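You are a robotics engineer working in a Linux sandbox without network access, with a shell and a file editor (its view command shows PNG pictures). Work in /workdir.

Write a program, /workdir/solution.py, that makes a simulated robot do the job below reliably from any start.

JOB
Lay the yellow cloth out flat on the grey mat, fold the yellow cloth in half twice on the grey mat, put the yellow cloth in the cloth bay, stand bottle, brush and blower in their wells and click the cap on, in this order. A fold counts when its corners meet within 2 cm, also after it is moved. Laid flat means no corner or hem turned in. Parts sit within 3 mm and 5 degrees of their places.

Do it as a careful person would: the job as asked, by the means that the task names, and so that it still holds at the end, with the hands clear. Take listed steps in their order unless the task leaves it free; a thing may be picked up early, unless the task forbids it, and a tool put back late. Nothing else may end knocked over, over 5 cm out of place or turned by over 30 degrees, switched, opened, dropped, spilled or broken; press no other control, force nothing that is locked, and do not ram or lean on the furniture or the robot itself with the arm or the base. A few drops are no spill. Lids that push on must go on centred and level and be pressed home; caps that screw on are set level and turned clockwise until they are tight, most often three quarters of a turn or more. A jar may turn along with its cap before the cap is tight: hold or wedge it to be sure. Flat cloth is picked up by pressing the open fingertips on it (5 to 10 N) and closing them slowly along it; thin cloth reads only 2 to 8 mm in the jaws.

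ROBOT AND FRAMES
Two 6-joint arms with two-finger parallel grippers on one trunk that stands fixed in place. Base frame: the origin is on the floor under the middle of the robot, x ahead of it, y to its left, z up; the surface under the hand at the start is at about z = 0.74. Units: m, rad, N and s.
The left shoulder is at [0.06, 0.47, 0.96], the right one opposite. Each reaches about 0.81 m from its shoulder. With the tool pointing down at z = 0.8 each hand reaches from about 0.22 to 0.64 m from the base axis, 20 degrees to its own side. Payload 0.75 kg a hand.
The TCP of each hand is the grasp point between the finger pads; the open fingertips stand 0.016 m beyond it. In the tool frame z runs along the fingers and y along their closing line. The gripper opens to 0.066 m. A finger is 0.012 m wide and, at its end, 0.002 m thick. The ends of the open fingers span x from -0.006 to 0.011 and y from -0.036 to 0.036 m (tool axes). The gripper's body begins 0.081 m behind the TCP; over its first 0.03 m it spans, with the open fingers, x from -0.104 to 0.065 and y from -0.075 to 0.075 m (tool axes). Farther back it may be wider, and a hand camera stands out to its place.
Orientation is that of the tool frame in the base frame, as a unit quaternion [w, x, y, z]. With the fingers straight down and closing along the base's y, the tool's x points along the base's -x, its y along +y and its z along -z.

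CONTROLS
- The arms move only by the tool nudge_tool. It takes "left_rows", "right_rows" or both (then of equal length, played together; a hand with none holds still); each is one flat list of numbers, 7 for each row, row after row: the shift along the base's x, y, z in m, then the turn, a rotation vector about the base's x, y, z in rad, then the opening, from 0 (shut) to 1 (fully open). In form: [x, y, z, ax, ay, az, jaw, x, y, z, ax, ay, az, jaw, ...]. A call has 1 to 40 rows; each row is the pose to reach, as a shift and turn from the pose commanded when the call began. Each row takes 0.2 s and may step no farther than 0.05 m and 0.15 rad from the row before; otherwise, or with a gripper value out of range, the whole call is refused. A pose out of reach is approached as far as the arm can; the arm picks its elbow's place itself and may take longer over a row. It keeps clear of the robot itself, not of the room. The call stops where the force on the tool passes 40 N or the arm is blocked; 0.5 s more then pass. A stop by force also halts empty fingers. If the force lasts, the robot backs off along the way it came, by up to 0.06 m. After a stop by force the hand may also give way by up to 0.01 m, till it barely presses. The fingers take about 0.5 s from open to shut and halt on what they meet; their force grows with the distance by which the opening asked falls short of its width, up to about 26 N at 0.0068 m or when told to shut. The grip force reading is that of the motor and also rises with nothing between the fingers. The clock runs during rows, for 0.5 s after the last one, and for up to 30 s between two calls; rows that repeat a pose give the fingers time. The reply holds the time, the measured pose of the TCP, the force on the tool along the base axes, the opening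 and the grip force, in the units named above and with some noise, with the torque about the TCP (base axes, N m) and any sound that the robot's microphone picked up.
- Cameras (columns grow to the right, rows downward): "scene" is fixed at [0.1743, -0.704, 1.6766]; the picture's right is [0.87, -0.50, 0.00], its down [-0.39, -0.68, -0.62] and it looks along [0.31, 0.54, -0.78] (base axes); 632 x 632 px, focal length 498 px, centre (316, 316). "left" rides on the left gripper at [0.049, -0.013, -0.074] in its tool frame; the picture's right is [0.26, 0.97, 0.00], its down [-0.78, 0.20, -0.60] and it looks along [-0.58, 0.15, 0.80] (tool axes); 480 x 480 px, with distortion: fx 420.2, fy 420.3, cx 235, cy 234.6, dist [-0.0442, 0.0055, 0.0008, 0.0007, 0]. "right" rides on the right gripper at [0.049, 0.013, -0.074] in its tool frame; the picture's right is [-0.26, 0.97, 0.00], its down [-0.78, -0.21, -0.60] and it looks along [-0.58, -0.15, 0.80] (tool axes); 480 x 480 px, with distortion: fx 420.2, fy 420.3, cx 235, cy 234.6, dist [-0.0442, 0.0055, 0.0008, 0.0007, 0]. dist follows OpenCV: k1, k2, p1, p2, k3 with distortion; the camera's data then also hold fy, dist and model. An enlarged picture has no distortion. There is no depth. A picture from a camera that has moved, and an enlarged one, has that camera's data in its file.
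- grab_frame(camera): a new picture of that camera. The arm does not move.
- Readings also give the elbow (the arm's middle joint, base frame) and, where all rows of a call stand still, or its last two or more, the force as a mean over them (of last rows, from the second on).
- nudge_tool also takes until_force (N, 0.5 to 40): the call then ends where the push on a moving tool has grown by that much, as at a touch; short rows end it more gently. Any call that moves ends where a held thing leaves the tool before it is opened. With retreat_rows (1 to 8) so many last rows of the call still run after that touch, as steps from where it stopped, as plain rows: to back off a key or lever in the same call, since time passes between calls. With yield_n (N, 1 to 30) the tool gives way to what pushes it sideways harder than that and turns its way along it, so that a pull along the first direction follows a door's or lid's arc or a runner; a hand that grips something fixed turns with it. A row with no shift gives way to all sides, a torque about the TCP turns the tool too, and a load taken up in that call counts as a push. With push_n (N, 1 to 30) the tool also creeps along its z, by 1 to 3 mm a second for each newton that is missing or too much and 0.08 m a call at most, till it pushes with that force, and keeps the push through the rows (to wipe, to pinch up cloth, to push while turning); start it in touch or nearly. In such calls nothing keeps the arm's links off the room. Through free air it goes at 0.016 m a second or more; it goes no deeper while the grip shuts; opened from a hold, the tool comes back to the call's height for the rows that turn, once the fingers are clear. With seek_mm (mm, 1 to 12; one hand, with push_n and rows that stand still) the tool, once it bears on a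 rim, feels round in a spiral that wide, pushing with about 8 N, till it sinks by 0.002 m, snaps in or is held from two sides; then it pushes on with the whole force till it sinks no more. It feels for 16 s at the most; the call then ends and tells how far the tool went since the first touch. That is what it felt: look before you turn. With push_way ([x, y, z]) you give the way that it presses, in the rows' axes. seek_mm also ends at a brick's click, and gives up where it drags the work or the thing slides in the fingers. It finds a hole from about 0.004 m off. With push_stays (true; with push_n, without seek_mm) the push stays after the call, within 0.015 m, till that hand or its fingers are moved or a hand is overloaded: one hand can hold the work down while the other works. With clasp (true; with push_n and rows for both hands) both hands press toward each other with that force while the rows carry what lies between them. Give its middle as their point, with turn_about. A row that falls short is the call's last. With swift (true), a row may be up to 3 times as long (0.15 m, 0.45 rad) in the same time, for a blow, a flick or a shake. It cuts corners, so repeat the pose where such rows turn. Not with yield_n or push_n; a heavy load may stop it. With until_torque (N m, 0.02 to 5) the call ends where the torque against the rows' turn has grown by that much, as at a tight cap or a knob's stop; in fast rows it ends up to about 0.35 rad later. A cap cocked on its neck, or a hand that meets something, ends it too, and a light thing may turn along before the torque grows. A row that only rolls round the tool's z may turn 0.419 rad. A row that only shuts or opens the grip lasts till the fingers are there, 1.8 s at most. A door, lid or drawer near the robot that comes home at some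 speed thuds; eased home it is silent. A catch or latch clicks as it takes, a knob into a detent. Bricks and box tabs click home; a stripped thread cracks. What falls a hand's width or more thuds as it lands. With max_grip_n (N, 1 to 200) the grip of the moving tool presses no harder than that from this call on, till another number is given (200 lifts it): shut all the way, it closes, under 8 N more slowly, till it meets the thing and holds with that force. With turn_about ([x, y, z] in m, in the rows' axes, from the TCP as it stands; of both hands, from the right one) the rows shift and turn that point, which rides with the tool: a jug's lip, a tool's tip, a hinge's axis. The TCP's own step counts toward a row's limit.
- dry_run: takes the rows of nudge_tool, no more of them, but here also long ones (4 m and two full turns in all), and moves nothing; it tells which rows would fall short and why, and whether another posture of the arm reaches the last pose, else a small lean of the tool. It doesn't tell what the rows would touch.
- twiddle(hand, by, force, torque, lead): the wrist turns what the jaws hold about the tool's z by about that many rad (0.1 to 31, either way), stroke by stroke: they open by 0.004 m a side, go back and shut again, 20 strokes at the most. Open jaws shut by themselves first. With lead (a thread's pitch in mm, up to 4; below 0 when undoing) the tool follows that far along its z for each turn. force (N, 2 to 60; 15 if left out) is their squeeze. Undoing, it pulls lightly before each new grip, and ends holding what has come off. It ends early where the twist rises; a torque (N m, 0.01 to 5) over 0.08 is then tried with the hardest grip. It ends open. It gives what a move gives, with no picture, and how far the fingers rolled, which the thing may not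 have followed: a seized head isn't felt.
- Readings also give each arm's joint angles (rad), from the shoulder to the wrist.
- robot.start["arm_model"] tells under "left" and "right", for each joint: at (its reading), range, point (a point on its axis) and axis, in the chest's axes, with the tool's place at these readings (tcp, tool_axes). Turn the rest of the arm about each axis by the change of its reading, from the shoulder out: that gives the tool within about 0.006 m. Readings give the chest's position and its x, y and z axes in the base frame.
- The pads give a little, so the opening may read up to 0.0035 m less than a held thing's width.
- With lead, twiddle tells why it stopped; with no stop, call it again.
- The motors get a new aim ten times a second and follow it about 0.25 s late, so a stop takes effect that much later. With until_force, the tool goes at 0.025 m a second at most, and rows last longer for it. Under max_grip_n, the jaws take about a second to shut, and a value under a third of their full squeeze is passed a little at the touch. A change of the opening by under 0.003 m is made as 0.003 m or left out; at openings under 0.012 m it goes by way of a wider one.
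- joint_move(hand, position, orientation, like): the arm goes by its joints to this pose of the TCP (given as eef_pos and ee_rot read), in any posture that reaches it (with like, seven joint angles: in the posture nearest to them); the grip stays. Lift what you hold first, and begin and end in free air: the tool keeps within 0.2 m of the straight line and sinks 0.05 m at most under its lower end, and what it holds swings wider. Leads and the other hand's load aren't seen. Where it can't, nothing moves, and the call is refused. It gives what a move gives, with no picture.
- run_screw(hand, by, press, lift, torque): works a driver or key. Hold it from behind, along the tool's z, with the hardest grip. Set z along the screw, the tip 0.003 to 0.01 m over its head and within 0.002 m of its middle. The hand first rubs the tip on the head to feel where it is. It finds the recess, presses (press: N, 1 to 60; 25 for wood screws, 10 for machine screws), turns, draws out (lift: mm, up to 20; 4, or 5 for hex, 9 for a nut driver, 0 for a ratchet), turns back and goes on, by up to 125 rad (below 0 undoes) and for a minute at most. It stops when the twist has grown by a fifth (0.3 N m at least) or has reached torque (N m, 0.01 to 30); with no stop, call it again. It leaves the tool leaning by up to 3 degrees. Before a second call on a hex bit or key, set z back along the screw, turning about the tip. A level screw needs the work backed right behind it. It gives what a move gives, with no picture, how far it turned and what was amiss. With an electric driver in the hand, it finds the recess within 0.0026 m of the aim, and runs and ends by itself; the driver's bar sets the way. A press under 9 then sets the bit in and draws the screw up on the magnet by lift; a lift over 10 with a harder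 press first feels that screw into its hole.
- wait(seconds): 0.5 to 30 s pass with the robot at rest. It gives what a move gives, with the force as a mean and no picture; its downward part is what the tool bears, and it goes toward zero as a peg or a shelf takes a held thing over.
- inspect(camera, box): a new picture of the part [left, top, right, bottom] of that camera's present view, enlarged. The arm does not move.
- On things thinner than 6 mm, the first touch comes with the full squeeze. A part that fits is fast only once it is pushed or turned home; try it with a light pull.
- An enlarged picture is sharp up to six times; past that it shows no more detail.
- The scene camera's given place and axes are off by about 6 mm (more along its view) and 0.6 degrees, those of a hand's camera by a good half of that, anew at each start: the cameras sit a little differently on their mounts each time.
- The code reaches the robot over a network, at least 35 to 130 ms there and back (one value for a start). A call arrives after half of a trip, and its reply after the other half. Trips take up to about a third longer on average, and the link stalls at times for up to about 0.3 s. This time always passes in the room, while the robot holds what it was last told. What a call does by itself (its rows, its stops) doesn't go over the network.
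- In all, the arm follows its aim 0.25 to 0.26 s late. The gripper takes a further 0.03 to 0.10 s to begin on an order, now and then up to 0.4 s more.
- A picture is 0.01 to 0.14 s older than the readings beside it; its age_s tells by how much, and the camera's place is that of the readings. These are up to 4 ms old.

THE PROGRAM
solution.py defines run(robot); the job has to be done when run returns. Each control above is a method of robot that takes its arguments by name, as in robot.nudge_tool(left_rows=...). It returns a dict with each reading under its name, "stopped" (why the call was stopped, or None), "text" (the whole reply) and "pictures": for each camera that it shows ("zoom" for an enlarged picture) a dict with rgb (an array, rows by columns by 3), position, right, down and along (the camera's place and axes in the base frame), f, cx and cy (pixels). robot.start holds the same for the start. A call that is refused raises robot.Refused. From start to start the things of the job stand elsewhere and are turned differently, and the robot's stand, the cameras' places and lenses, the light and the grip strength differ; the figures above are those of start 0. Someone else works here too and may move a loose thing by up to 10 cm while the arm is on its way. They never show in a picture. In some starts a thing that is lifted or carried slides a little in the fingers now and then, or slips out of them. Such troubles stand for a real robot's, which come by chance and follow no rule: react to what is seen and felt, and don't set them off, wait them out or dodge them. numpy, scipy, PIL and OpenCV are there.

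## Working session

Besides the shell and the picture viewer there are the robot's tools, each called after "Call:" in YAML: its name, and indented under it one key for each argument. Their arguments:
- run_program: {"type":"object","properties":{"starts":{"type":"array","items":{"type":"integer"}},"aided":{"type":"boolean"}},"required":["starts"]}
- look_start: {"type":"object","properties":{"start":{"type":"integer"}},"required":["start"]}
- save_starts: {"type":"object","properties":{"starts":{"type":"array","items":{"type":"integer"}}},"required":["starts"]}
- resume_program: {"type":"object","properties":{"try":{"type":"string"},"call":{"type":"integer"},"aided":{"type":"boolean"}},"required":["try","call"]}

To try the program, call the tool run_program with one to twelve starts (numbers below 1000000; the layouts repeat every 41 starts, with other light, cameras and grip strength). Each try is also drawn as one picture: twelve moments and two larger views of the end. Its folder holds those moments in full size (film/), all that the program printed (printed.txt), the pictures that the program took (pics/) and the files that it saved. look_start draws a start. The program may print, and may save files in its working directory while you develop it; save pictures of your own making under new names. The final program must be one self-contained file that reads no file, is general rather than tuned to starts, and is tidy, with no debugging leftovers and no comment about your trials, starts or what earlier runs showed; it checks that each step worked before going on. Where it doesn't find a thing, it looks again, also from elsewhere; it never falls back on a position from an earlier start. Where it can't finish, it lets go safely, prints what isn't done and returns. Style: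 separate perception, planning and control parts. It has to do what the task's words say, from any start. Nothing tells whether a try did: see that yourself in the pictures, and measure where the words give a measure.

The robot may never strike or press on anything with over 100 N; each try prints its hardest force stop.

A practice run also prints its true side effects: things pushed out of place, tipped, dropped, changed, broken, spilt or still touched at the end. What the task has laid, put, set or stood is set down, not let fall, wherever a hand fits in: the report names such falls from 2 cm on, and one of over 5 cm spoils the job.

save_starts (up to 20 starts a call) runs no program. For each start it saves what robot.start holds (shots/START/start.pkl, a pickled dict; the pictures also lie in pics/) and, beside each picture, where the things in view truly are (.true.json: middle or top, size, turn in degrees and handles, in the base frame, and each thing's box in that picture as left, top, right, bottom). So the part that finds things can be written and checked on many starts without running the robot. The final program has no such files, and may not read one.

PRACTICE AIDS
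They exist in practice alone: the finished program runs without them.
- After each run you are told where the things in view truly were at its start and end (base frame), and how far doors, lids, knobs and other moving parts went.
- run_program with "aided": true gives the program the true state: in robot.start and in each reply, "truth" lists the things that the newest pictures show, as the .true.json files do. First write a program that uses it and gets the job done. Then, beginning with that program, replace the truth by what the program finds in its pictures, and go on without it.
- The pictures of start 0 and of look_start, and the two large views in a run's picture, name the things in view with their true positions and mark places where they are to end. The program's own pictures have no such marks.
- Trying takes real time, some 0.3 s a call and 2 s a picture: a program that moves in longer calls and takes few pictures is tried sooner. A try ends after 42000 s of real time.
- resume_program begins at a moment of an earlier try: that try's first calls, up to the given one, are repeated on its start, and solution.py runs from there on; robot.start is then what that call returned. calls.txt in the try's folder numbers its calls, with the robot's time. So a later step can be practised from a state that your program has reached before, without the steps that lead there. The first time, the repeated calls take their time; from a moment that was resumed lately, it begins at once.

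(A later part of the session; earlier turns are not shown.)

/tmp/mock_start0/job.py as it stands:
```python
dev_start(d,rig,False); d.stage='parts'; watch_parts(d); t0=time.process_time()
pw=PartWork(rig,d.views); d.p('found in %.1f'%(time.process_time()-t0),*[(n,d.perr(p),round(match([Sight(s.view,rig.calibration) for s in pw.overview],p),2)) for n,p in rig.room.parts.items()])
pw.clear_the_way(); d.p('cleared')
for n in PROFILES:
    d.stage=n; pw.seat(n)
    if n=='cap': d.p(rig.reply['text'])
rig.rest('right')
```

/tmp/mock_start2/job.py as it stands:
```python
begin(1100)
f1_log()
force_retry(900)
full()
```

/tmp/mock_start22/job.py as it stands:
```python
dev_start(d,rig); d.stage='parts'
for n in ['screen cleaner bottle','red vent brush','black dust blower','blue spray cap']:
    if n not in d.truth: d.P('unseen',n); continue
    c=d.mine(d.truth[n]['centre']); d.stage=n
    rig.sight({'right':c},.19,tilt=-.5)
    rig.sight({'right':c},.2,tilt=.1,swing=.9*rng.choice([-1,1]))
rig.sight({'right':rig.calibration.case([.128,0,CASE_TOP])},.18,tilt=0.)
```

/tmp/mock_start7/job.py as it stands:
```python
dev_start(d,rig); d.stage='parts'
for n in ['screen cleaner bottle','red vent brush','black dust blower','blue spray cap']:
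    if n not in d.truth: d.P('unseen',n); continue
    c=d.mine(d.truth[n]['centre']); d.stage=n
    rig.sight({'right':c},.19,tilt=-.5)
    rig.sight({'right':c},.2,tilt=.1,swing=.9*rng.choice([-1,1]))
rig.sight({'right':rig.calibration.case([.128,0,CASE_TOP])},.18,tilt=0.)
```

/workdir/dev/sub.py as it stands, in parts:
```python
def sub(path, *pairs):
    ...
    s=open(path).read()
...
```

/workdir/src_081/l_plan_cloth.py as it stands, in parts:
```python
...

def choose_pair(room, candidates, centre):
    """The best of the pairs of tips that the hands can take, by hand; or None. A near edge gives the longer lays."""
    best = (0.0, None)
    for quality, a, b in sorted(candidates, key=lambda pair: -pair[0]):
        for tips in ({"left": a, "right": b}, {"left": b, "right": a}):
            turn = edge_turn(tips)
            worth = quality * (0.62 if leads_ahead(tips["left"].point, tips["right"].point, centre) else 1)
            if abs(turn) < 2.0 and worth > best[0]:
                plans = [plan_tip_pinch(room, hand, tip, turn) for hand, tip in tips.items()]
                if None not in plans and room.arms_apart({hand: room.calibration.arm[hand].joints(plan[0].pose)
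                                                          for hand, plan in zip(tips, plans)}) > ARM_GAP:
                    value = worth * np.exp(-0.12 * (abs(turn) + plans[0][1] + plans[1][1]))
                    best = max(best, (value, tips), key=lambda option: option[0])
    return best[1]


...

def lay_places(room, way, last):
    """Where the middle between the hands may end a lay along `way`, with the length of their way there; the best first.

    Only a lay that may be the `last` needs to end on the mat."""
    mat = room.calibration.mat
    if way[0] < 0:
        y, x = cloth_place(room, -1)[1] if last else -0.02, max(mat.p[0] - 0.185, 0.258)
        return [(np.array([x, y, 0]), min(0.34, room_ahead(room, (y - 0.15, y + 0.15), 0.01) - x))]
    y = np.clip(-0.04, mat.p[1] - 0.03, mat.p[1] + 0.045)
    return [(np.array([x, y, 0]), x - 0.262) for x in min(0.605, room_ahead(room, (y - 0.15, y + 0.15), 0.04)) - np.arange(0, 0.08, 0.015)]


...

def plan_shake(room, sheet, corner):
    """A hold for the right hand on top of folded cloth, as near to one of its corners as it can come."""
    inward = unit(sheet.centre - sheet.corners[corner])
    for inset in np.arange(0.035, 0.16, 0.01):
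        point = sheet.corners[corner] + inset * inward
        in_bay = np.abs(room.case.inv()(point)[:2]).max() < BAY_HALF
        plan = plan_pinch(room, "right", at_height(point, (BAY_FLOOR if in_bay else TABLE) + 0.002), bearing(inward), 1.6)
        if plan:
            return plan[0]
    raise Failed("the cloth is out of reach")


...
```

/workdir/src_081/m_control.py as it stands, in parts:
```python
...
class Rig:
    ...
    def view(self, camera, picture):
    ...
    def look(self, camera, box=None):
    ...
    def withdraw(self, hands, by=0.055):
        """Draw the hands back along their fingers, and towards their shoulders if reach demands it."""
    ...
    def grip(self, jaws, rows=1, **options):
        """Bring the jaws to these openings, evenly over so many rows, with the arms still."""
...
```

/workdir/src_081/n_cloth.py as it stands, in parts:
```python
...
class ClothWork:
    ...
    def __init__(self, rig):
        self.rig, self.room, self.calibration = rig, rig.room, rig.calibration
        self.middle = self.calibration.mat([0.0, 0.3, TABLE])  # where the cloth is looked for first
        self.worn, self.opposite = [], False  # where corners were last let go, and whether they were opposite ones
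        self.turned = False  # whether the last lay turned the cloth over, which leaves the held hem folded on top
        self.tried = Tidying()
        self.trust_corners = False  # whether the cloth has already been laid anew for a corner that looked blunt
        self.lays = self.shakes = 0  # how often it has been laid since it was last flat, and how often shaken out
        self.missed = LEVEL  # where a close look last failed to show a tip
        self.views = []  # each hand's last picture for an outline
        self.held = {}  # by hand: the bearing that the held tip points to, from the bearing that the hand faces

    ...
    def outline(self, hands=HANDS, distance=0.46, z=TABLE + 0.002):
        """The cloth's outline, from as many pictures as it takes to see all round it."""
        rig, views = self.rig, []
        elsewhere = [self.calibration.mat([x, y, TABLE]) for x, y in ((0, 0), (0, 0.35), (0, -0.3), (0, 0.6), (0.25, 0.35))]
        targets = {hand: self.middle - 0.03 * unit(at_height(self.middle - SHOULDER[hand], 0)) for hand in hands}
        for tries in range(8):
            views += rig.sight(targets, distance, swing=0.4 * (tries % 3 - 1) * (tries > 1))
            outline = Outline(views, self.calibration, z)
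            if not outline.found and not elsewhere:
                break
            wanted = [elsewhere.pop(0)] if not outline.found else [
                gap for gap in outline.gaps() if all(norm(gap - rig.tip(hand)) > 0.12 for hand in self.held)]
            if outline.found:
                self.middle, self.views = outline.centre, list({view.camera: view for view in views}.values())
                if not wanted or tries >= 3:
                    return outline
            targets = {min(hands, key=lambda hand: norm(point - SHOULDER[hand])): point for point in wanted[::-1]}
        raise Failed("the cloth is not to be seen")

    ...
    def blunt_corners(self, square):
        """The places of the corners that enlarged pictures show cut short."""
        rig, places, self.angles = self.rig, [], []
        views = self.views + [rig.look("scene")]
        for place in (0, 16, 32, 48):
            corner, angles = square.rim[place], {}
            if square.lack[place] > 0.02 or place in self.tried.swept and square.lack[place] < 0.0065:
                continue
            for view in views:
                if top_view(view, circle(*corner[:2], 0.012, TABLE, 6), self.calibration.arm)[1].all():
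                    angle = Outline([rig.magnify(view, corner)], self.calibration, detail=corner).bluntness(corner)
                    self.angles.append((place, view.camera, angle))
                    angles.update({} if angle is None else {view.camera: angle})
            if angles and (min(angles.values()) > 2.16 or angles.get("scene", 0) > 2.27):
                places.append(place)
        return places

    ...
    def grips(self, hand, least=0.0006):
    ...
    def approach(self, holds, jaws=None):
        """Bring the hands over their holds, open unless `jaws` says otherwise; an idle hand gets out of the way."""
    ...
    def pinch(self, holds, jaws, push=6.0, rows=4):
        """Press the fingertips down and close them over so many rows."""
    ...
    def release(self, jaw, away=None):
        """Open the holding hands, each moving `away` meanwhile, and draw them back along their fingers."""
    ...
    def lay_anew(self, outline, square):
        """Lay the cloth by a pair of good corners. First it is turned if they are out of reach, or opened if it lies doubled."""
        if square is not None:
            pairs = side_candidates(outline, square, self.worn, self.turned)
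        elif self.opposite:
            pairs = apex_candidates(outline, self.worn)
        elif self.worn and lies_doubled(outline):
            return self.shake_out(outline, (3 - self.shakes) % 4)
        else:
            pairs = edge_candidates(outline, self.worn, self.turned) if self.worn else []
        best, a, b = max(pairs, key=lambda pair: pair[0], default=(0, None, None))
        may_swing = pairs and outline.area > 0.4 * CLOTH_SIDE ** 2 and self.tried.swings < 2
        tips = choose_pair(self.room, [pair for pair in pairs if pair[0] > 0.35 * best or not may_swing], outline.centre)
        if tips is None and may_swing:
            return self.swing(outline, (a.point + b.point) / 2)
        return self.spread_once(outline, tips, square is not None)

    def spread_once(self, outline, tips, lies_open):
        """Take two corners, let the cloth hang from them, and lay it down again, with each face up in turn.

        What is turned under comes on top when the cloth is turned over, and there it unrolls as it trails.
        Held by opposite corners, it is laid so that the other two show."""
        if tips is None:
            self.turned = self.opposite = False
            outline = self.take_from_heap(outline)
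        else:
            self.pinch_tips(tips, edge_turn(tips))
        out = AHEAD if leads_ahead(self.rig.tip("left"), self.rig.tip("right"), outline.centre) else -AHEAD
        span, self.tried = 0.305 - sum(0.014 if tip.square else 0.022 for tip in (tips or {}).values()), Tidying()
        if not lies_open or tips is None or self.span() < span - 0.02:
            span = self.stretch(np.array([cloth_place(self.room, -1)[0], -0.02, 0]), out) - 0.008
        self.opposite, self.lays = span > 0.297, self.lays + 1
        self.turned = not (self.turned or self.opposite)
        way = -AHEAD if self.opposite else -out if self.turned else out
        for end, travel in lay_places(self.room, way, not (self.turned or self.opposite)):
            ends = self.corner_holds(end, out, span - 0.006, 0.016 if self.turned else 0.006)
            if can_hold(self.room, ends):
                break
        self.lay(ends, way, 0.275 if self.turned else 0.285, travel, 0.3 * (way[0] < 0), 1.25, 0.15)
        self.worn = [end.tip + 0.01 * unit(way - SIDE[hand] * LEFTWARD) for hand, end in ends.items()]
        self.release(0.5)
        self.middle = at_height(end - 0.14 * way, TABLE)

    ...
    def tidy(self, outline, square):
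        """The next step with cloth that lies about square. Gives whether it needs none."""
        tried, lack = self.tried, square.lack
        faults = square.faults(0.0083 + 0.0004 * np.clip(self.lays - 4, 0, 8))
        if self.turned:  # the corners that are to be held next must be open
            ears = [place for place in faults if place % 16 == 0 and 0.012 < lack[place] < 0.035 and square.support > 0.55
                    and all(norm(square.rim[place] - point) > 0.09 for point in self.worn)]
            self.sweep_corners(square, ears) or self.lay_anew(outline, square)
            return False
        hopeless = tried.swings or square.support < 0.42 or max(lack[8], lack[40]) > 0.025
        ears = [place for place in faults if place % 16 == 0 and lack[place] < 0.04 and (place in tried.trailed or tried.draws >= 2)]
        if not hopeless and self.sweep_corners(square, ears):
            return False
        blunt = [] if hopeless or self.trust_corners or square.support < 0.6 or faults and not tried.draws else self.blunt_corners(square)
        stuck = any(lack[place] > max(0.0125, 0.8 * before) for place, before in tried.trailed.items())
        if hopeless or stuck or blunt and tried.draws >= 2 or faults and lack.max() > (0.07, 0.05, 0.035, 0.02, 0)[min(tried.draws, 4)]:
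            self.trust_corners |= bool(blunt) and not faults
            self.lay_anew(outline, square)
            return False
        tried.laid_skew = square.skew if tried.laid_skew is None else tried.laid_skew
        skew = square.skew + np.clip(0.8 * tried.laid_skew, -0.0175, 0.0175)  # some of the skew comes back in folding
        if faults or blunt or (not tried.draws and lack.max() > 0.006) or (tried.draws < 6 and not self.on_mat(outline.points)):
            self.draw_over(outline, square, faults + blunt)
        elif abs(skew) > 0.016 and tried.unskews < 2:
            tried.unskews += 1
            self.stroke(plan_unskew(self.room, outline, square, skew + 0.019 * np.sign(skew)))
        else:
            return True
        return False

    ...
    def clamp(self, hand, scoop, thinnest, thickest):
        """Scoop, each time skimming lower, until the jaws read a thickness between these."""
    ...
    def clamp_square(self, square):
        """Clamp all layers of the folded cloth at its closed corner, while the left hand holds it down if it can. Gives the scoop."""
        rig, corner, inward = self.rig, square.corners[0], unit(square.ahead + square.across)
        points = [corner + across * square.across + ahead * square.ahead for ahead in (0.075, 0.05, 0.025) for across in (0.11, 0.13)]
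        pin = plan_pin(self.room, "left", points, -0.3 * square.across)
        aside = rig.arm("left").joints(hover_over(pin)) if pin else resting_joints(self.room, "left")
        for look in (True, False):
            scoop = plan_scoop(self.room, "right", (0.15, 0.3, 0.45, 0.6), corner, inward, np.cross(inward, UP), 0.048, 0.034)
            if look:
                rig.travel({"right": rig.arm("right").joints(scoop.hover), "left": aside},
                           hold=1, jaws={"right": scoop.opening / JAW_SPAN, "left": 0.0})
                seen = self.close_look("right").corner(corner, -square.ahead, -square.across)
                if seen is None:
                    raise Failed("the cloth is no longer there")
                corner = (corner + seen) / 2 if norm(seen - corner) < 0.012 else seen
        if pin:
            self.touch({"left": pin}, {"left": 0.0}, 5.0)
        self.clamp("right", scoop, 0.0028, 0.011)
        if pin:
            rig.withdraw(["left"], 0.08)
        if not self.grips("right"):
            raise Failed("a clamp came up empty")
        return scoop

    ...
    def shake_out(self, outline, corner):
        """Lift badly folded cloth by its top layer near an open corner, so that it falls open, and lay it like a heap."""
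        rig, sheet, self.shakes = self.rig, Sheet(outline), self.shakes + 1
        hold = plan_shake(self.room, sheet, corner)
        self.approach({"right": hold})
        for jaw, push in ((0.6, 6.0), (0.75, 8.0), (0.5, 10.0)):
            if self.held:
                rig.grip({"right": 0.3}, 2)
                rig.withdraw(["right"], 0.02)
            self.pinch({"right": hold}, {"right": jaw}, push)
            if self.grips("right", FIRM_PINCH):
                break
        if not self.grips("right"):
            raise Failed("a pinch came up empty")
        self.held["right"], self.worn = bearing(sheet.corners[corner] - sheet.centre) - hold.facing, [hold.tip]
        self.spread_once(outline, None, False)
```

```bash
cd /workdir; cat src/m_control.py src/a_head.py
```

```text
# ======================================================================================================
# Control: moving the arms and taking pictures
# ======================================================================================================
class Rig:
    """The robot. It follows paths of joint readings, with each joint's aim led by its sag and friction."""
    ROW_TIME, ROW_SHIFT, ROW_TURN, CALL_ROWS = 0.2, 0.048, 0.145, 40
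    LEAD = 0.9  # the share of a joint's friction by which its aim leads it

    def __init__(self, robot):
        self.robot = robot
        self.calibration = self.room = None
        self.slack = {hand: np.zeros(6) for hand in HANDS}  # where each aim lies within its joint's friction, -1 to 1
        self.load = {hand: None for hand in HANDS}
        self.sounds = []
        self.read(robot.start)
        self.jaw = {hand: float(np.clip(self.opening[hand] / JAW_SPAN, 0, 1)) for hand in HANDS}

    def read(self, reply):
        self.reply, self.clock = reply, reply["clock"]
        self.listen(reply)
        self.joints = {hand: read_joints(hand, reply) for hand in HANDS}
        if "commanded pose is now the measured one" in (reply.get("stopped") or ""):
            self.slack = {hand: -np.divide(*servo_lead(hand, self.joints[hand])) / self.LEAD for hand in HANDS}
        self.opening = {hand: reply[hand + "_opening"] for hand in HANDS}
        self.force = {hand: np.array(reply.get(hand + "_mean force", reply[hand + "_wrist_force"])) for hand in HANDS}

    def listen(self, reply):
        if reply.get("heard"):
            self.sounds.append(str(reply["heard"]))

    def arm(self, hand):
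        return self.calibration.arm[hand] if self.calibration else ArmModel(hand, np.zeros(18))

    def tool(self, hand):
        return self.arm(hand).tool(self.joints[hand])

    def tip(self, hand):
        return self.tool(hand)(TIP)

    def view(self, camera, picture):
        view = View(camera, picture, self.joints, self.opening)
        if self.calibration:
            view.pose = self.calibration.camera_pose(view)
        return view

    def look(self, camera, box=None):
        if box is None:
            reply = self.robot.grab_frame(camera=camera)
        else:
            reply = self.robot.inspect(camera=camera, box=[int(round(edge)) for edge in box])
        self.listen(reply)
        return self.view(camera, next(iter(reply["pictures"].values())))

    def magnify(self, view, point):
        """An enlarged picture of a point that the camera's last picture shows."""
        middle = np.clip(view.project(point), 40, view.size - 41)
        return self.look(view.camera, [*(middle - 40), *(middle + 40)])

    def wait(self, seconds):
        self.read(self.robot.wait(seconds=seconds))

    def bend(self, hand):
        """Take an arm out of its fully stretched posture, in which the tool cannot be steered: raise it, then let the forearm down."""
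        for step in ([0, -0.45, 0, 0, 0, 0], [0, 0.06, 0.6, 0, -0.25, 0]):
            q = self.joints[hand] + step
            pose, angles = forward(hand, q), q * [SIDE[hand], 1, 1, SIDE[hand], 1, SIDE[hand]]
            self.read(self.robot.joint_move(hand=hand, position=pose.p.tolist(), like=np.insert(angles, 2, 0).tolist(),
                                            orientation=np.roll(Rotation.from_matrix(pose.r).as_quat(), 1).tolist()))

    def aim(self, hand, q):
        sag, friction = servo_lead(hand, q)
        return q + sag + self.LEAD * friction * self.slack[hand]

    def timed(self, paths, speed):
        """The paths at one point a row, eased in and out."""
        costs = []
        for hand, path in paths.items():
            poses = [forward(hand, q) for q in path]
            gaps = np.array([a.gap(b) for a, b in zip(poses, poses[1:])])
            costs += [gaps[:, 0] / speed, gaps[:, 1] / min(0.65, 8 * speed), np.abs(np.diff(path, axis=0)).max(1) / 0.9]
        clock = np.r_[0, np.cumsum(np.max(costs, 0) / self.ROW_TIME + 1e-6)]
        ramp = 2.5 if speed > 0.06 else 1.0
        for count in range(1, 2000):
            pace = np.minimum(1, np.minimum(np.arange(count) + 1, count - np.arange(count)) / ramp)
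            if pace.sum() >= clock[-1]:
                break
        places = np.interp(np.cumsum(pace) / pace.sum() * clock[-1], clock, np.arange(len(clock)))
        return {hand: resample(path, places) for hand, path in paths.items()}

    def play(self, tracks, jaws=None, **options):
        """Send the hands through joint readings, one a row. `jaws`: an opening for each row, by hand."""
        count = len(next(iter(tracks.values())))
        aims = {}
        for hand, track in tracks.items():
            last = self.joints[hand]
            aims[hand] = [np.r_[self.aim(hand, last), self.jaw[hand]]]
            for q, jaw in zip(track, (jaws or {}).get(hand, [self.jaw[hand]] * count)):
                self.slack[hand] = np.clip(self.slack[hand] + (q - last) / 0.0012, -1, 1)
                aims[hand].append(np.r_[self.aim(hand, q), jaw])
                last = q
        places = [0.0]
        for k in range(count):
            gaps = np.array([forward(hand, rows[k]).gap(forward(hand, rows[k + 1])) for hand, rows in aims.items()])
            pieces = int((gaps / [self.ROW_SHIFT, self.ROW_TURN]).max()) + 1
            places += list(k + np.arange(1, pieces + 1) / pieces)
        aims = {hand: resample(rows, places) for hand, rows in aims.items()}
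        for first in range(0, len(places) - 1, self.CALL_ROWS):
            rows = {}
            for hand, part in aims.items():
                origin = forward(hand, part[first])
                rows[hand] = [(pose.p - origin.p, rot_log(pose.r @ origin.r.T), row[6])
                              for row in part[first + 1:first + 1 + self.CALL_ROWS] for pose in [forward(hand, row)]]
            if self.send(rows, **options):
                break
        return self.reply["stopped"]

    def send(self, rows, **options):
        """One call with rows of (shift, turn, opening) by hand. Gives why it was stopped, or None."""
        flat = {hand + "_rows": [float(v) for shift, turn, jaw in part for v in (*shift, *turn, np.clip(jaw, 0, 1))]
                for hand, part in rows.items()}
        try:
            self.read(self.robot.nudge_tool(**flat, **options))
        except self.robot.Refused as refusal:
            raise Failed(f"a move was refused: {refusal}") from refusal
        for hand, part in rows.items():
            self.jaw[hand] = float(part[-1][2])
        return self.reply["stopped"]

    def follow(self, paths, speed=0.2, hold=0, jaws=None, **options):
        """Follow paths together; `jaws` are openings taken up on the way."""
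        tracks = {hand: np.vstack([track] + [track[-1]] * hold) for hand, track in self.timed(stretch_paths(paths), speed).items()}
        rows = {hand: [jaw] * len(tracks[hand]) for hand, jaw in (jaws or {}).items()}
        return self.play(tracks, rows, **options)

    def glide(self, poses, speed=0.15, **options):
        """Move along straight lines. `poses`: for each hand a list of the same length."""
        last, counts = {hand: self.tool(hand) for hand in poses}, []
        for stage in zip(*poses.values()):
            counts.append(max(steps_between(last[hand], pose) for hand, pose in zip(poses, stage)))
            last = dict(zip(poses, stage))
        paths = {hand: straight_path(self.arm(hand), self.joints[hand], way, counts) for hand, way in poses.items()}
        if any(path is None for path in paths.values()):
            raise Failed("a pose is out of reach")
        return self.follow(paths, speed, **options)

    def shift(self, shifts, speed, jaws=None):
        """Shift each hand by the first of its shifts that it can reach; failing that, as far as the arm gets."""
        poses = {hand: next(([pose] for by in options for pose in [self.tool(hand).shifted(by)]
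                             if straight_path(self.arm(hand), self.joints[hand], [pose]) is not None), None)
                 for hand, options in shifts.items()}
        try:
            if None not in poses.values():
                return self.glide(poses, speed, jaws=jaws)
        except Failed:
            pass
        return self.send({hand: [(t * options[0], LEVEL, (jaws or self.jaw)[hand]) for t in np.linspace(0.2, 1, 5)]
                          for hand, options in shifts.items()})

    def withdraw(self, hands, by=0.055):
        """Draw the hands back along their fingers, and towards their shoulders if reach demands it."""
        self.shift({hand: [by * (share * unit(at_height(SHOULDER[hand] - tool.p, 0)) - tool.r[:, 2]) for share in np.arange(0, 1.6, 0.2)]
                    for hand in hands for tool in [self.tool(hand)]}, 0.08)

    def route(self, goals):
        """Stages of paths to the goals: both hands at once if they pass each other, else one after the other."""
        choices = [tee(free_paths(self.room, hand, self.joints[hand], goal, self.opening[hand], self.load[hand]), 1)[0]
                   for hand, goal in goals.items()]
        least = min(0.02, self.room.arms_apart(self.joints) - 0.003, self.room.arms_apart({**self.joints, **goals}) - 0.003)
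        for count in (1, None):
            for paths in product(*(islice(copy(choice), count) for choice in choices)):
                paths = dict(zip(goals, paths))
                for groups in ([list(goals)], [[hand] for hand in goals], [[hand] for hand in reversed(goals)]):
                    joints, stages, gap = dict(self.joints), [], np.inf
                    for group in groups:
                        stages.append(stretch_paths({hand: paths[hand] for hand in group}))
                        for step in zip(*stages[-1].values()):
                            joints.update(zip(group, step))
                            gap = min(gap, self.room.arms_apart(joints))
                    if gap >= least:
                        return stages
        return None

    def travel(self, goals, speed=0.22, jaws=None, **options):
        """Go to joint readings by a free way, if need be by way of the resting poses."""
        if not goals:
            return
        if any(goal is None for goal in goals.values()):
            raise Failed("a pose is out of reach")
        stages = self.route(goals)
        for hand in goals:
            detour = None if stages else self.route({hand: resting_joints(self.room, hand)})
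            if detour:
                self.follow(detour[0], speed)
                stages = self.route(goals)
        if not stages:
            raise Failed("the arms have no free way")
        for stage in stages:
            if self.follow(stage, speed, jaws={hand: jaw for hand, jaw in (jaws or {}).items() if hand in stage}, **options):
                raise Failed("an arm was stopped on its way: " + self.reply["stopped"])

    def settle(self, poses, within=0.001, tries=4):
        """Correct the hands' poses in free air until they are there."""
        for _ in range(tries):
            goals = {hand: self.arm(hand).joints(pose, self.joints[hand]) for hand, pose in poses.items()
                     if np.dot(self.tool(hand).gap(pose), [1, 0.06]) > within}
            goals = {hand: np.array([q, q]) for hand, q in goals.items() if q is not None}
            if not goals:
                break
            self.play(goals)

    def grip(self, jaws, rows=1, **options):
        """Bring the jaws to these openings, evenly over so many rows, with the arms still."""
        return self.send({hand: [(np.zeros(3), np.zeros(3), value) for value in np.linspace(self.jaw[hand], jaw, rows + 1)[1:]]
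                          for hand, jaw in jaws.items()}, **options)

    def sight(self, targets, distance, **how):
        """Pictures of a target from each named hand."""
        goals = {}
        for hand, target in targets.items():
            others = {**self.joints, **goals} if goals or len(targets) == 1 else None
            goal = plan_view(self.room, hand, target, distance, others, load=self.load[hand], **how)
            if goal is not None:
                goals[hand] = goal
        return self.look_from(goals)

    def look_from(self, goals):
        """Take the hands to these joint readings, and a picture from each."""
        self.travel(goals, hold=1, jaws={hand: 1.0 for hand in goals if self.load[hand] is None})
        return [self.learn(hand) for hand in goals]

    def learn(self, hand):
        """A picture from a hand. As long as the case is untouched, it also improves the calibration."""
        view = self.look(hand)
        if self.room.pushed_case is None:
            self.calibration.add(view)
        return view

    def rest(self, *hands):
        self.travel({hand: resting_joints(self.room, hand) for hand in hands})
"""Pack the screen cleaning kit: spread and fold the cloth, stow it, stand the parts, click the cap on.

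The file has five parts: the known shapes, kinematics, perception, planning, and control with the job itself.
All poses are true poses in a frame whose table top is z = TABLE; the arms' readings are mapped into it by a
calibration that the program makes from its own pictures.
"""
from contextlib import suppress
from copy import copy
from itertools import cycle, islice, permutations, product, tee

import cv2
import numpy as np
from scipy import ndimage
from scipy.optimize import least_squares
from scipy.spatial.transform import Rotation

HANDS = ("left", "right")
UP = np.array([0.0, 0.0, 1.0])

# ======================================================================================================
# Known shapes (m)
# ======================================================================================================
TABLE = 0.74
BOARD_TOP = 0.748
BAY_FLOOR = 0.752
CASE_TOP = 0.776
MAT_HALF = 0.2
CLOTH_SIDE = 0.315
STRIP_WIDTH = 0.153  # of the cloth folded once
LEAFLET_HALF, LEAFLET_LEAN, LEAFLET_TOP = 0.21, 0.35, TABLE + 0.27
PLATFORM_FRONT, PLATFORM_TOP = 0.21, 0.835  # the robot's own platform
# In the case's frame the origin is the middle of the cloth bay and x points to the wells.
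BOARD_BOX = (-0.176, 0.164, -0.13, 0.13)
CASE_BOX = (-0.102, 0.160, -0.103, 0.103)
BAY_HALF = 0.099
BLOCK_BOX = (0.099, 0.157, -0.1, 0.1)
WELLS = {"bottle": (0.128, 0.062, 0.0168), "brush": (0.128, 0.004, 0.0103), "blower": (0.128, -0.058, 0.0208)}
# The parts are solids of revolution. Rings from the foot up: height, radius, and the colour from there to the next ring.
PROFILES = {
    "bottle": [(0, 0.0148, "white"), (0.0015, 0.016, "white"), (0.03, 0.016, "teal"), (0.0665, 0.016, "white"),
               (0.073, 0.016, "white"), (0.0792, 0.0128, "white"), (0.0793, 0.0092, "white"), (0.0913, 0.0092, "white"),
               (0.0914, 0.006, "white"), (0.098, 0.006, "white"), (0.1025, 0.003, None)],
    "brush": [(0, 0.0084, "red"), (0.0012, 0.0095, "red"), (0.0474, 0.0095, "steel"), (0.0576, 0.0089, "bristle"),
              (0.0785, 0.0118, "bristle"), (0.084, 0.008, None)],
    "blower": [(0, 0.018, "black"), (0.0025, 0.02, "black"), (0.044, 0.02, "black"), (0.056, 0.017, "black"),
               (0.066, 0.0067, "orange"), (0.076, 0.0043, "orange"), (0.1, 0.002, None)],
    "cap": [(0, 0.012, "teal"), (0.028, 0.012, None)]}
CAP_SEAT = 0.0792  # the height of the cap's rim on the bottle

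JAW_SPAN = 0.066
FIRM_PINCH = 0.0013  # the least opening at which a pinch holds the cloth safely
TIP = np.array([0.004, 0.0, 0.016])  # middle of the fingertips in the tool frame
# Outline of the open +y finger as its camera sees it: inner edge, tip, outer edge.
FINGER = np.array([[-0.0211, 0.0379, -0.0455], [-0.0002, 0.0323, 0.0143], [0.0094, 0.0323, 0.0143],
                   [0.0094, 0.0347, 0.0143], [0.0186, 0.0533, -0.0305]])


class Failed(Exception):
    """A step could not be done."""
```

```bash
cd /workdir/dev; cat runner.py; grep -n "def f1_log" -A42 jobs.py; grep -n "def begin" -A30 jobs.py; grep -n "def full" -A22 jobs.py; grep -n "def force_retry" -A22 jobs.py
```

```text
import sys; sys.path.insert(0,'/workdir/dev')
from devrun import *
def run(robot):
    seed=seed_of(); name=None
    for f in sorted(glob.glob(f'/workdir/queue/{seed}_*.py')):
        try: os.rename(f,f+'.taken'); name=f; break
        except OSError: pass
    code=open(name+'.taken').read() if name else open('/workdir/queue/all.py').read()
    open('job.py','w').write(code); print(name,time.strftime('%X'))
    d=Log(robot); rig=Rig(robot); G=dict(globals(),d=d,rig=rig,robot=robot,seed=seed,rng=np.random.default_rng(seed))
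    try: exec(compile(open('/workdir/dev/jobs.py').read(),'jobs.py','exec'),G); exec(compile(code,'job.py','exec'),G)
    except Exception as e:
        d.P('ERR',[(f.filename.split("/")[-1],f.lineno) for f in traceback.extract_tb(sys.exc_info()[2])[1:] if 'devrun' not in f.filename],repr(e))
    finally: d.save()
127:def f1_log():
128-    def laid(what):
129-        K=d.cloth()[0]; out=[]
130-        for h in HANDS:
131-            T=rig.tip(h); k=np.argsort(np.abs(d.C0[:,1]-d.T0[h][1]))[:2]; k=k[np.argsort(d.C0[k,0])]
132-            out+=[h[0],'h',r3(T[2]-TABLE),r3(norm((K[k]-T)[:,:2])),'gap',r3(K[k[1]]-K[k[0]])]
133-        d.p('TRIAL',what,*out)
134-    def before(w,holds): d.T0={h:x.tip for h,x in holds.items()}
135-    d.wrap(ClothWork,'set_fold',lambda w,r,*a:laid('set'),before)
136-    d.wrap(ClothWork,'lay_strip',lambda w,r,*a:laid('strip'))
137-def force_retry(until):
138-    plain=Job.check_fold
139-    def check(job,o,deep,allowed,what):
140-        ok=plain(job,o,deep,allowed,what)
141-        if job.stage==3:
142-            d.P('CHECK',ok)
143-            if not job.cloth.shakes and d.clock<until: return False
144-        return ok
145-    Job.check_fold=check; Job.REFOLD_TIME=5000
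57:def begin(limit):
58-    global pw,job
59-    def watch(rig,*a,**k):
60-        if d.clock>limit: raise TimeUp
61-    d.wrap(Rig,'send',None,watch)
62-    dev_start(d,rig,False); setup(); job=Job(robot); job.rig=rig
63-    job.parts=pw=PartWork(rig,d.views); job.cloth=w
64-def full():
65-    try:
66-        try:
67-            os.environ.get('MOCK') or pw.clear_the_way(); d.p('cleared')
68-            job.pack_cloth()
69-            rig.sight({'right':rig.room.case([.13,0,.78])},.3); d.zoom(rig.room.case([0,0,.75]),.14)
70-            for n in PROFILES: pw.seat(n)
71-            d.P('DONE',job.doubts)
72-        except Failed as e: d.P('STOPPED',e)
73-        job.stand_clear()
74-    except TimeUp: d.P('TIME UP',d.stage)
75-def resume(run):
76-    """from the twice folded cloth of an earlier try"""
77-    global o,sq,case,R
78-    dev_resume(d,rig,run); setup(); D=load_dev(run); e=[e for e in D['events'] if e['kind']=='fold' and e['stage']==2][0]
79-    d.far,d.near=e['far'],e['near']; o=Outline.__new__(Outline); o.points,o.known,o.centre=e['points'],e['known'],e['points'].mean(0); sq=Sheet(o)
80-    rig.room.pushed_case=case=rig.room.case; d.stage='stow'; d.K0=d.cloth()[0]
81-def resume_spread(run):
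82-    dev_resume(d,rig,run); setup(); d.stage='spread'; w.middle=at_height(d.cloth()[0].mean(0),TABLE)
83-def see():
84-    global o,q
85-    o=w.outline(); q=Square(o); f=q.faults(.008); c=w.blunt_corners(q)
86-    d.P('lack',r3(q.lack[::16]),'z,T',[tuple(r3(np.array(corner_truth(q,p)))) for p in (0,16,32,48)],'curls',c,d.cloth()[1],'skew %.1f'%np.degrees(q.skew)); return f
87-def stack(what,zoom=None,cams=()):
64:def full():
65-    try:
66-        try:
67-            os.environ.get('MOCK') or pw.clear_the_way(); d.p('cleared')
68-            job.pack_cloth()
69-            rig.sight({'right':rig.room.case([.13,0,.78])},.3); d.zoom(rig.room.case([0,0,.75]),.14)
70-            for n in PROFILES: pw.seat(n)
71-            d.P('DONE',job.doubts)
72-        except Failed as e: d.P('STOPPED',e)
73-        job.stand_clear()
74-    except TimeUp: d.P('TIME UP',d.stage)
75-def resume(run):
76-    """from the twice folded cloth of an earlier try"""
77-    global o,sq,case,R
78-    dev_resume(d,rig,run); setup(); D=load_dev(run); e=[e for e in D['events'] if e['kind']=='fold' and e['stage']==2][0]
79-    d.far,d.near=e['far'],e['near']; o=Outline.__new__(Outline); o.points,o.known,o.centre=e['points'],e['known'],e['points'].mean(0); sq=Sheet(o)
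80-    rig.room.pushed_case=case=rig.room.case; d.stage='stow'; d.K0=d.cloth()[0]
81-def resume_spread(run):
82-    dev_resume(d,rig,run); setup(); d.stage='spread'; w.middle=at_height(d.cloth()[0].mean(0),TABLE)
83-def see():
84-    global o,q
85-    o=w.outline(); q=Square(o); f=q.faults(.008); c=w.blunt_corners(q)
86-    d.P('lack',r3(q.lack[::16]),'z,T',[tuple(r3(np.array(corner_truth(q,p)))) for p in (0,16,32,48)],'curls',c,d.cloth()[1],'skew %.1f'%np.degrees(q.skew)); return f
137:def force_retry(until):
138-    plain=Job.check_fold
139-    def check(job,o,deep,allowed,what):
140-        ok=plain(job,o,deep,allowed,what)
141-        if job.stage==3:
142-            d.P('CHECK',ok)
143-            if not job.cloth.shakes and d.clock<until: return False
144-        return ok
145-    Job.check_fold=check; Job.REFOLD_TIME=5000
```

```bash
cd /workdir/dev; cat stowtab.py | head -50; timeout 100 python stowtab.py 2>&1 | tail -32 | cut -c1-220; ls ../runs/081_start333 | head -20
```

```text
import sys,re,glob
for run in sys.argv[1:]:
    for p in sorted(glob.glob(f'/workdir/runs/{run}_start*/log.txt')):
        row=''
        for l in open(p):
            s=re.sub(r'^\[\d+ \d+\] +','',l.strip()).replace(', ',',')
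            if s.startswith('F1 far/near'): row=p.split('/')[3].replace('start','')+' F1 '+''.join(re.findall(r'\[.*?\]',s)[:2])+' '+re.search(r'sheet (\S+)',s)[1]
            elif s.startswith('F2 max'): m=re.match(r'F2 max (\d+) near-far (\S+) sheet (\S+) \d+ excess (\S+)',s); row+=f' F2 {m[1]} {m[2]} {m[3]} e{m[4]}' if m else s
            elif s.startswith('clamped square'): row+=' cl%.1f'%(1000*float(s.split()[2]))
            elif s.startswith('LAYERS released'): row+=' '+re.search(r'diag (\S+)',s)[1]+' '+re.search(r'\[\[.*\]\]',s)[0]
            elif s.startswith('BAY max'): print(row,'BAY',s.split()[2],'e'+(re.search(r'excess (\S+)',s) or '??')[1]); row=''
calls.pkl
calls.txt
dev.pkl
film
film.png
job.py
log.txt
pics
printed.txt
solution.py
trace.txt
```

```bash
cd /workdir/dev; timeout 100 python stowtab.py 080 081 2>&1 | cut -c1-230; grep -h -H "TRIAL set" ../runs/08[01]_start*/log.txt | sed 's/.*runs\///; s/\/log.txt//' | cut -c1-170
```

```text
080_295 F1 [-6,10,4][-9,-12,5] [311,161,325,151] F2 21 [-3,8,2] [174,175,143,153] e22 cl6.8 0.85 [[-4,3,1],[1,6,3],[-8,-7,2]] BAY 17 e12
080_298 F1 [-3,7,0][-4,-6,0] [318,165,319,149] F2 21 [-7,11,10] [166,186,158,145] e33 cl6.5 0.75 [[-6,3,2],[-2,4,15],[2,-3,6]] BAY 16 e6
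080_311 F1 [-10,0,2][-10,-25,5] [319,157,319,156] F2 29 [3,-2,7] [158,170,153,154] e17 cl6.5 0.97 [[-9,7,1],[-6,5,9],[-11,-32,-1]] BAY 39 e24
080_314 F1 [-3,1,3][-2,6,5] [317,164,320,148] F2 11 [-2,5,4] [158,176,164,153] e23 cl6.5 0.78 [[-3,-1,2],[-4,5,7],[2,2,4]] BAY 9 e7
080_320 F1 [-5,1,0][-5,3,3] [317,156,324,153] F2 17 [0,9,9] [154,177,164,152] e24 cl5.9 0.75 [[-7,-2,-1],[-3,1,7],[3,-3,3]] BAY 11 e7
080_323 F1 [-7,0,2][-4,-13,2] [318,162,322,152] F2 15 [1,5,9] [180,176,147,155] e25 cl6.7 0.89 [[-10,-4,-3],[-13,-11,5],[-10,-18,2]] BAY 21 e22
080_327 F1 [2,24,0][-1,26,0] [314,150,319,153] F2 40 [6,-4,17] [146,163,173,156] e18 cl8.3 1.11 [[2,-6,2],[-27,-41,0],[0,-22,7]] BAY 49 e10
081_329 F1 [-3,7,2][-2,7,7] [320,154,319,152] F2 15 [-6,3,4] [172,183,148,149] e30 cl4.5 0.79 [[-1,2,2],[-9,-9,2],[-3,-14,0]] BAY 17 e16
081_333 F1 [5,-1,3][1,5,3] [323,142,319,155] F2 18 [-7,6,12] [175,170,155,150] e20 cl3.4 0.89 [[-5,-14,-1],[-19,-26,4],[-16,-25,1]] BAY 33 e27
081_335 F1 [-1,3,2][0,4,10] [319,167,316,150] F2 26 [-8,0,11] [165,173,146,153] e20 cl7.4 1.00 [[-2,0,2],[-20,-1,23],[-2,1,3]] BAY 30 e6
081_340 F1 [-24,57,11][-16,52,-1] [323,154,322,149] F2 74 [-9,14,10] [157,179,152,150] e26 cl7.4 0.88 [[-5,14,8],[-53,-19,7],[0,11,14]] BAY 61 e7
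081_342 F1 [-1,3,3][-1,3,3] [319,163,319,150] F2 11 [4,7,3] [161,168,157,155] e15 cl4.1 0.77 [[-6,-2,1],[-3,-5,6],[1,-4,4]] BAY 9 e5
081_344 F1 [-11,10,-2][-7,-4,8] [320,155,321,151] F2 23 [-9,9,7] [155,159,154,154] e14 cl6.2 0.85 [[-4,11,0],[-9,20,6],[-6,12,7]] BAY 23 e8
081_349 F1 [0,5,1][2,-2,8] [318,156,318,150] F2 16 [-2,5,11] [158,176,162,152] e23 cl5.3 0.72 [[-1,-1,1],[-5,0,11],[1,-5,7]] BAY 12 e6
081_350 F1 [-1,3,4][2,-5,21] [318,156,317,151] F2 19 [-10,4,5] [155,176,159,149] e23 cl6.2 0.88 [[-1,0,1],[-7,-2,13],[-3,-1,2]] BAY 15 e7
081_352 F1 [3,-2,8][2,6,9] [318,149,318,152] F2 22 [-1,-4,11] [157,167,163,150] e14 cl3.5 0.92 [[-7,-5,5],[-16,-9,14],[-9,-11,11]] BAY 23 e16
081_357 F1 [-1,0,4][-3,2,6] [315,154,320,152] F2 13 [-2,3,5] [160,164,157,155] e11 cl7.8 0.92 [[-2,-3,1],[-8,-2,12],[-1,-4,2]] BAY 15 e6
081_358 F1 [0,5,1][-4,5,1] [318,159,318,145] F2 17 [-8,8,6] [159,172,157,151] e19 cl4.6 0.87 [[1,-3,1],[-5,4,10],[-1,2,8]] BAY 12 e13
081_362 F1 [-2,10,2][-4,3,6] [326,148,313,154] F2 15 [4,7,4] [174,182,147,145] e29 cl3.4 0.98 [[-6,-9,-3],[-11,-27,2],[-7,-30,-2]] BAY 30 e25
080_start295:[149 254] TRIAL set l h 8 lean [-0.3, -0.27] [144, 140] gap [-11, 5, 7] r h 6 lean [-0.16, -0.19] [123, 145] gap [12, 22, -1]
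080_start298:[175 284] TRIAL set l h 6 lean [-0.29, -0.26] [143, 139] gap [-4, -1, 1] r h 8 lean [-0.3, -0.26] [141, 144] gap [1, 4, 1]
080_start301:[270 458] TRIAL set l h 8 lean [-0.3, -0.26] [140, 143] gap [-6, 10, 0] r h 6 lean [-0.16, -0.18] [125, 149] gap [10, 26, -1]
080_start301:[283 481] TRIAL set l h 8 lean [-0.3, -0.26] [141, 143] gap [-6, 9, 0] r h 5 lean [-0.16, -0.18] [127, 145] gap [7, 22, 2]
080_start305:[362 578] TRIAL set l h 8 lean [-0.3, -0.26] [140, 144] gap [-4, 9, 2] r h 7 lean [-0.16, -0.18] [144, 144] gap [-1, 2, 6]
080_start311:[127 231] TRIAL set l h 7 lean [-0.29, -0.27] [156, 132] gap [-28, -7, 3] r h 7 lean [-0.16, -0.18] [140, 143] gap [-4, 10, 3]
080_start314:[263 398] TRIAL set l h 8 lean [-0.3, -0.26] [141, 146] gap [2, 5, 5] r h 8 lean [-0.3, -0.26] [144, 143] gap [-2, 1, 4]
080_start320:[174 284] TRIAL set l h 7 lean [-0.29, -0.26] [144, 145] gap [-3, 4, 3] r h 9 lean [-0.16, -0.18] [142, 143] gap [-1, 3, 1]
080_start322:[166 272] TRIAL set l h 8 lean [-0.29, -0.26] [143, 134] gap [1, -14, 22] r h 5 lean [-0.16, -0.19] [141, 143] gap [-1, 4, 0]
080_start323:[173 274] TRIAL set l h 7 lean [-0.3, -0.27] [143, 142] gap [-2, 1, 1] r h 9 lean [-0.15, -0.18] [142, 143] gap [0, 2, 2]
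080_start327:[237 429] TRIAL set l h 6 lean [-0.3, -0.27] [115, 141] gap [19, 17, 2] r h 8 lean [-0.16, -0.18] [115, 142] gap [22, 16, 1]
080_start327:[250 452] TRIAL set l h 7 lean [-0.3, -0.26] [116, 141] gap [18, 17, 0] r h 11 lean [-0.16, -0.18] [113, 140] gap [21, 17, 0]
081_start329:[169 291] TRIAL set l h 7 [143, 144] gap [-6, 8, 6] r h 11 [128, 145] gap [7, 19, 0]
081_start333:[199 327] TRIAL set l h 7 [142, 145] gap [-6, 10, 3] r h 10 [122, 141] gap [11, 18, 2]
081_start335:[193 313] TRIAL set l h 8 [146, 145] gap [-1, 0, 8] r h 9 [145, 145] gap [0, 0, 2]
081_start335:[597 960] TRIAL set l h 9 [144, 146] gap [-6, 9, 0] r h 7 [123, 153] gap [16, 29, 1]
081_start340:[503 760] TRIAL set l h 7 [87, 140] gap [32, 43, 0] r h 8 [79, 133] gap [29, 51, 11]
081_start342:[204 304] TRIAL set l h 7 [144, 144] gap [-1, 1, 3] r h 6 [143, 141] gap [-1, -1, 2]
081_start344:[306 541] TRIAL set l h 7 [143, 140] gap [-4, 0, 8] r h 10 [139, 143] gap [0, 6, 0]
081_start349:[157 259] TRIAL set l h 7 [142, 140] gap [0, -3, 9] r h 8 [140, 145] gap [4, 2, 2]
081_start349:[665 1068] TRIAL set l h 8 [141, 143] gap [-2, 4, 13] r h 6 [143, 143] gap [0, 1, 4]
081_start350:[205 359] TRIAL set l h 7 [142, 133] gap [-5, -7, 24] r h 10 [137, 139] gap [3, 0, 6]
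081_start352:[149 241] TRIAL set l h 8 [143, 143] gap [-4, 5, 6] r h 6 [115, 135] gap [11, 19, 4]
081_start357:[200 339] TRIAL set l h 6 [143, 144] gap [-2, 3, 5] r h 7 [144, 144] gap [-1, 2, 4]
081_start358:[306 516] TRIAL set l h 7 [144, 146] gap [-1, 4, 2] r h 8 [143, 145] gap [2, 1, 1]
081_start362:[144 250] TRIAL set l h 7 [141, 144] gap [-7, 11, 8] r h 8 [111, 150] gap [25, 33, -4]
```

```bash
cd /workdir/dev; cat sub.py | head -20; cat build.py; grep -n "angles" jobs.py | cut -c1-160; grep -n "grasp_force" ../src/*.py mock.py | cut -c1-200; grep -n "choose_pair\|lay_places\|check_fold\|cloth.views\|w.views" *.py | cut -c1-140; python - <<'E'
import pickle,glob,numpy as np
from collections import Counter
c=pickle.load(open('/workdir/runs/081_start333/calls.pkl','rb'))
print(type(c),len(c)); print(type(c[100]), (list(c[100].keys()) if isinstance(c[100],dict) else [type(x) for x in c[100]]))
E
```

```text
def sub(path, *pairs):
    path=path if path.startswith('/') else '/workdir/'+path
    s=open(path).read()
    for a,b in pairs:
        assert s.count(a)==1,(path,a,s.count(a)); s=s.replace(a,b)
    open(path,'w').write(s)
def cut(path,a,b,new):
    """replace from the start of a up to (not including) b"""
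    path=path if path.startswith('/') else '/workdir/'+path; s=open(path).read(); i=s.index(a); j=s.index(b,i) if b else len(s); open(path,'w').write(s[:i]+new+s[j:])
import glob
open('/workdir/solution.py','w').write('\n\n\n'.join(open(f).read().strip('\n') for f in sorted(glob.glob('/workdir/src/*.py')))+'\n')
10:        d.events.append(dict(kind='ears',n=d.n,rim=q.rim,lack=q.lack,C=d.cloth()[0],angles=w.angles))
11:        d.p('   ears',r,[' '.join('%s%s'%(c[0],'-' if a is None else round(np.degrees(a))) for p,c,a in w.angles if p==k) for k in (0,16,32,48)])
jobs.py:38:            for v in w.views: rig.magnify(v,sh.corners[2])
jobs.py:39:    d.wrap(Job,'check_fold',None,check)
jobs.py:138:    plain=Job.check_fold
jobs.py:145:    Job.check_fold=check; Job.REFOLD_TIME=5000
<class 'list'> 420
<class 'dict'> ['n', 'k', 'r']
```

```bash
cd /workdir/dev; python - <<'E'
import pickle,glob,numpy as np
from collections import Counter
rows=[]
for p in sorted(glob.glob('/workdir/runs/08[01]_start*/calls.pkl')):
    c=pickle.load(open(p,'rb'))
    for i,x in enumerate(c):
        r=x['r']
        if not isinstance(r,dict): continue
        for h in('left','right'):
            if h+'_opening' in r and h+'_grasp_force' in r and .0006<r[h+'_opening']<.012 and r[h+'_grasp_force']<2.5:
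                j=x['k'].get(h+'_rows',[None])[-1]
                if j==0: rows.append((p.split('/')[3],i,h,r[h+'_opening'],r[h+'_grasp_force'],str(r.get('stopped'))[:40]))
print(len(rows)); [print(r) for r in rows[:30]]
E
grep -n "opening\|left_" mock.py | head -12 | cut -c1-200
```

```text
21
('080_start301', 178, 'right', 0.0078, 2.4, 'None')
('080_start305', 229, 'right', 0.0088, 2.4, 'None')
('081_start329', 265, 'right', 0.001, 0.2, 'None')
('081_start333', 44, 'left', 0.0055, 0.2, 'stopped in row 3 (left hand): the held t')
('081_start333', 208, 'left', 0.0031, 2.3, 'None')
('081_start333', 255, 'right', 0.0096, 1.3, 'stopped in row 3 (right hand): the held ')
('081_start333', 363, 'left', 0.0029, 2.4, 'None')
('081_start333', 398, 'left', 0.0008, 0.0, 'stopped in row 14 (left hand): the held ')
('081_start333', 399, 'left', 0.0008, 0.0, 'None')
('081_start333', 401, 'left', 0.0008, 0.0, 'None')
('081_start335', 215, 'left', 0.0009, 1.7, 'None')
('081_start342', 210, 'right', 0.007, 0.1, 'stopped in row 3 (right hand): the held ')
('081_start344', 129, 'left', 0.0026, 2.2, 'None')
('081_start349', 193, 'left', 0.0112, 0.0, 'stopped in row 3 (right hand): the held ')
('081_start350', 220, 'left', 0.0019, 2.2, 'None')
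('081_start350', 223, 'left', 0.0019, 2.2, 'None')
('081_start352', 189, 'left', 0.0074, 1.3, 'stopped in row 3 (left hand): the held t')
('081_start352', 208, 'right', 0.0071, 1.7, 'stopped in row 3 (right hand): the held ')
('081_start352', 363, 'left', 0.0076, 0.2, 'stopped in row 3 (left hand): the held t')
('081_start358', 61, 'right', 0.0069, 0.0, 'stopped in row 3 (right hand): the held ')
('081_start358', 369, 'right', 0.0007, 2.2, 'None')
10:        for h in HANDS: s.r[h+'_opening']=.066
31:            s.r[h+'_opening']=max(.066*rows[-1,6],.003)
```

```bash
cd /workdir/dev; python - <<'E'
from sub import *
# 1: the last lay is one towards the robot
sub('src/l_plan_cloth.py',
('''def choose_pair(room, candidates, centre):
    """The best of the pairs of tips that the hands can take, by hand; or None. A near edge gives the longer lays."""''',
'''def choose_pair(room, candidates, centre, far_worth):
    """The best of the pairs of tips that the hands can take, by hand; or None. A far edge counts `far_worth` times as much."""'''),
('quality * (0.62 if leads_ahead','quality * (far_worth if leads_ahead'),
('''def lay_places(room, way, last):
    """Where the middle between the hands may end a lay along `way`, with the length of their way there; the best first.

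    Only a lay that may be the `last` needs to end on the mat."""''',
'''def lay_places(room, way, last, opposite):
    """Where the middle between the hands may end a lay along `way`, with the length of their way there; the best first.

    Only a lay that may be the `last` needs to end on the mat. Cloth held by `opposite` corners bulges ahead of the hands."""'''),
('max(mat.p[0] - 0.185, 0.258)\n','max(mat.p[0] - 0.185, 0.258) + 0.03 * opposite\n'),
('''    for inset in np.arange(0.035, 0.16, 0.01):''','''    for inset in np.arange(0.035 + deeper, 0.16, 0.01):'''),
('''def plan_shake(room, sheet, corner):
    """A hold for the right hand on top of folded cloth, as near to one of its corners as it can come."""''',
'''def plan_shake(room, sheet, corner, deeper):
    """A hold for the right hand on top of folded cloth, as near to one of its corners as it can come, or so much `deeper`."""'''))
sub('src/n_cloth.py',
('''        self.turned = False  # whether the last lay turned the cloth over, which leaves the held hem folded on top
''','''        self.turned = False  # whether the last lay turned the cloth over, which leaves the held hem folded on top
        self.laid_ahead = False  # whether it left the held hem at the far side, where the first fold would turn it under
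'''),
('''        self.views = []  # each hand's last picture for an outline
''','''        self.views = []  # the pictures of the last outline
'''),
('outline.centre, list({view.camera: view for view in views}.values())','outline.centre, views'),
('''        rig, places, self.angles = self.rig, [], []
        views = self.views + [rig.look("scene")]''','''        rig, places = self.rig, []
        views = [*{view.camera: view for view in self.views}.values(), rig.look("scene")]'''),
('''                    self.angles.append((place, view.camera, angle))
''',''),
('''        tips = choose_pair(self.room, [pair for pair in pairs if pair[0] > 0.35 * best or not may_swing], outline.centre)''',
'''        tips = choose_pair(self.room, [pair for pair in pairs if pair[0] > 0.35 * best or not may_swing], outline.centre,
                           0.62 if square is None else 0.3 if self.turned else 0.15)'''),
('''lay_places(self.room, way, not (self.turned or self.opposite)):''','''lay_places(self.room, way, not (self.turned or self.opposite), self.opposite):'''),
('''        way = -AHEAD if self.opposite else -out if self.turned else out
''','''        way = -AHEAD if self.opposite else -out if self.turned else out
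        self.laid_ahead = way[0] > 0
'''),
('''        if self.turned:  # the corners''','''        if self.turned or self.laid_ahead:  # the corners'''),
('self.clamp("right", scoop, 0.0028, 0.011)','self.clamp("right", scoop, 0.0039, 0.011)'),
('''        hold = plan_shake(self.room, sheet, corner)
        self.approach({"right": hold})
        for jaw, push in ((0.6, 6.0), (0.75, 8.0), (0.5, 10.0)):
            if self.held:
                rig.grip({"right": 0.3}, 2)
                rig.withdraw(["right"], 0.02)
            self.pinch({"right": hold}, {"right": jaw}, push)
            if self.grips("right", FIRM_PINCH):
                break
''','''        for deeper, jaw, push in ((0.005, 0.55, 6.0), (0.017, 0.6, 6.0), (0.017, 0.75, 9.0)):
            hold = plan_shake(self.room, sheet, corner, deeper)
            if self.held:
                self.release(0.3)
            self.approach({"right": hold})
            self.pinch({"right": hold}, {"right": jaw}, push)
            if self.grips("right", FIRM_PINCH) and rig.opening["right"] < 0.0034:  # more would be two layers
                break
'''))
E
grep -n "OPP\|opposite" ../runs/081_start333/log.txt | head -5 | cut -c1-200; grep -h "OPP" ../runs/081_start3{50,62}/log.txt | head -4 | cut -c1-200
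```

```text
112:[317 542] ACT spread_once OPP
135:[366 638] ACT spread_once OPP
179:[467 859] ACT spread_once OPP
[354 630] ACT spread_once OPP
[261 458] ACT spread_once OPP
[310 562] ACT spread_once OPP
[350 651] ACT spread_once OPP
```

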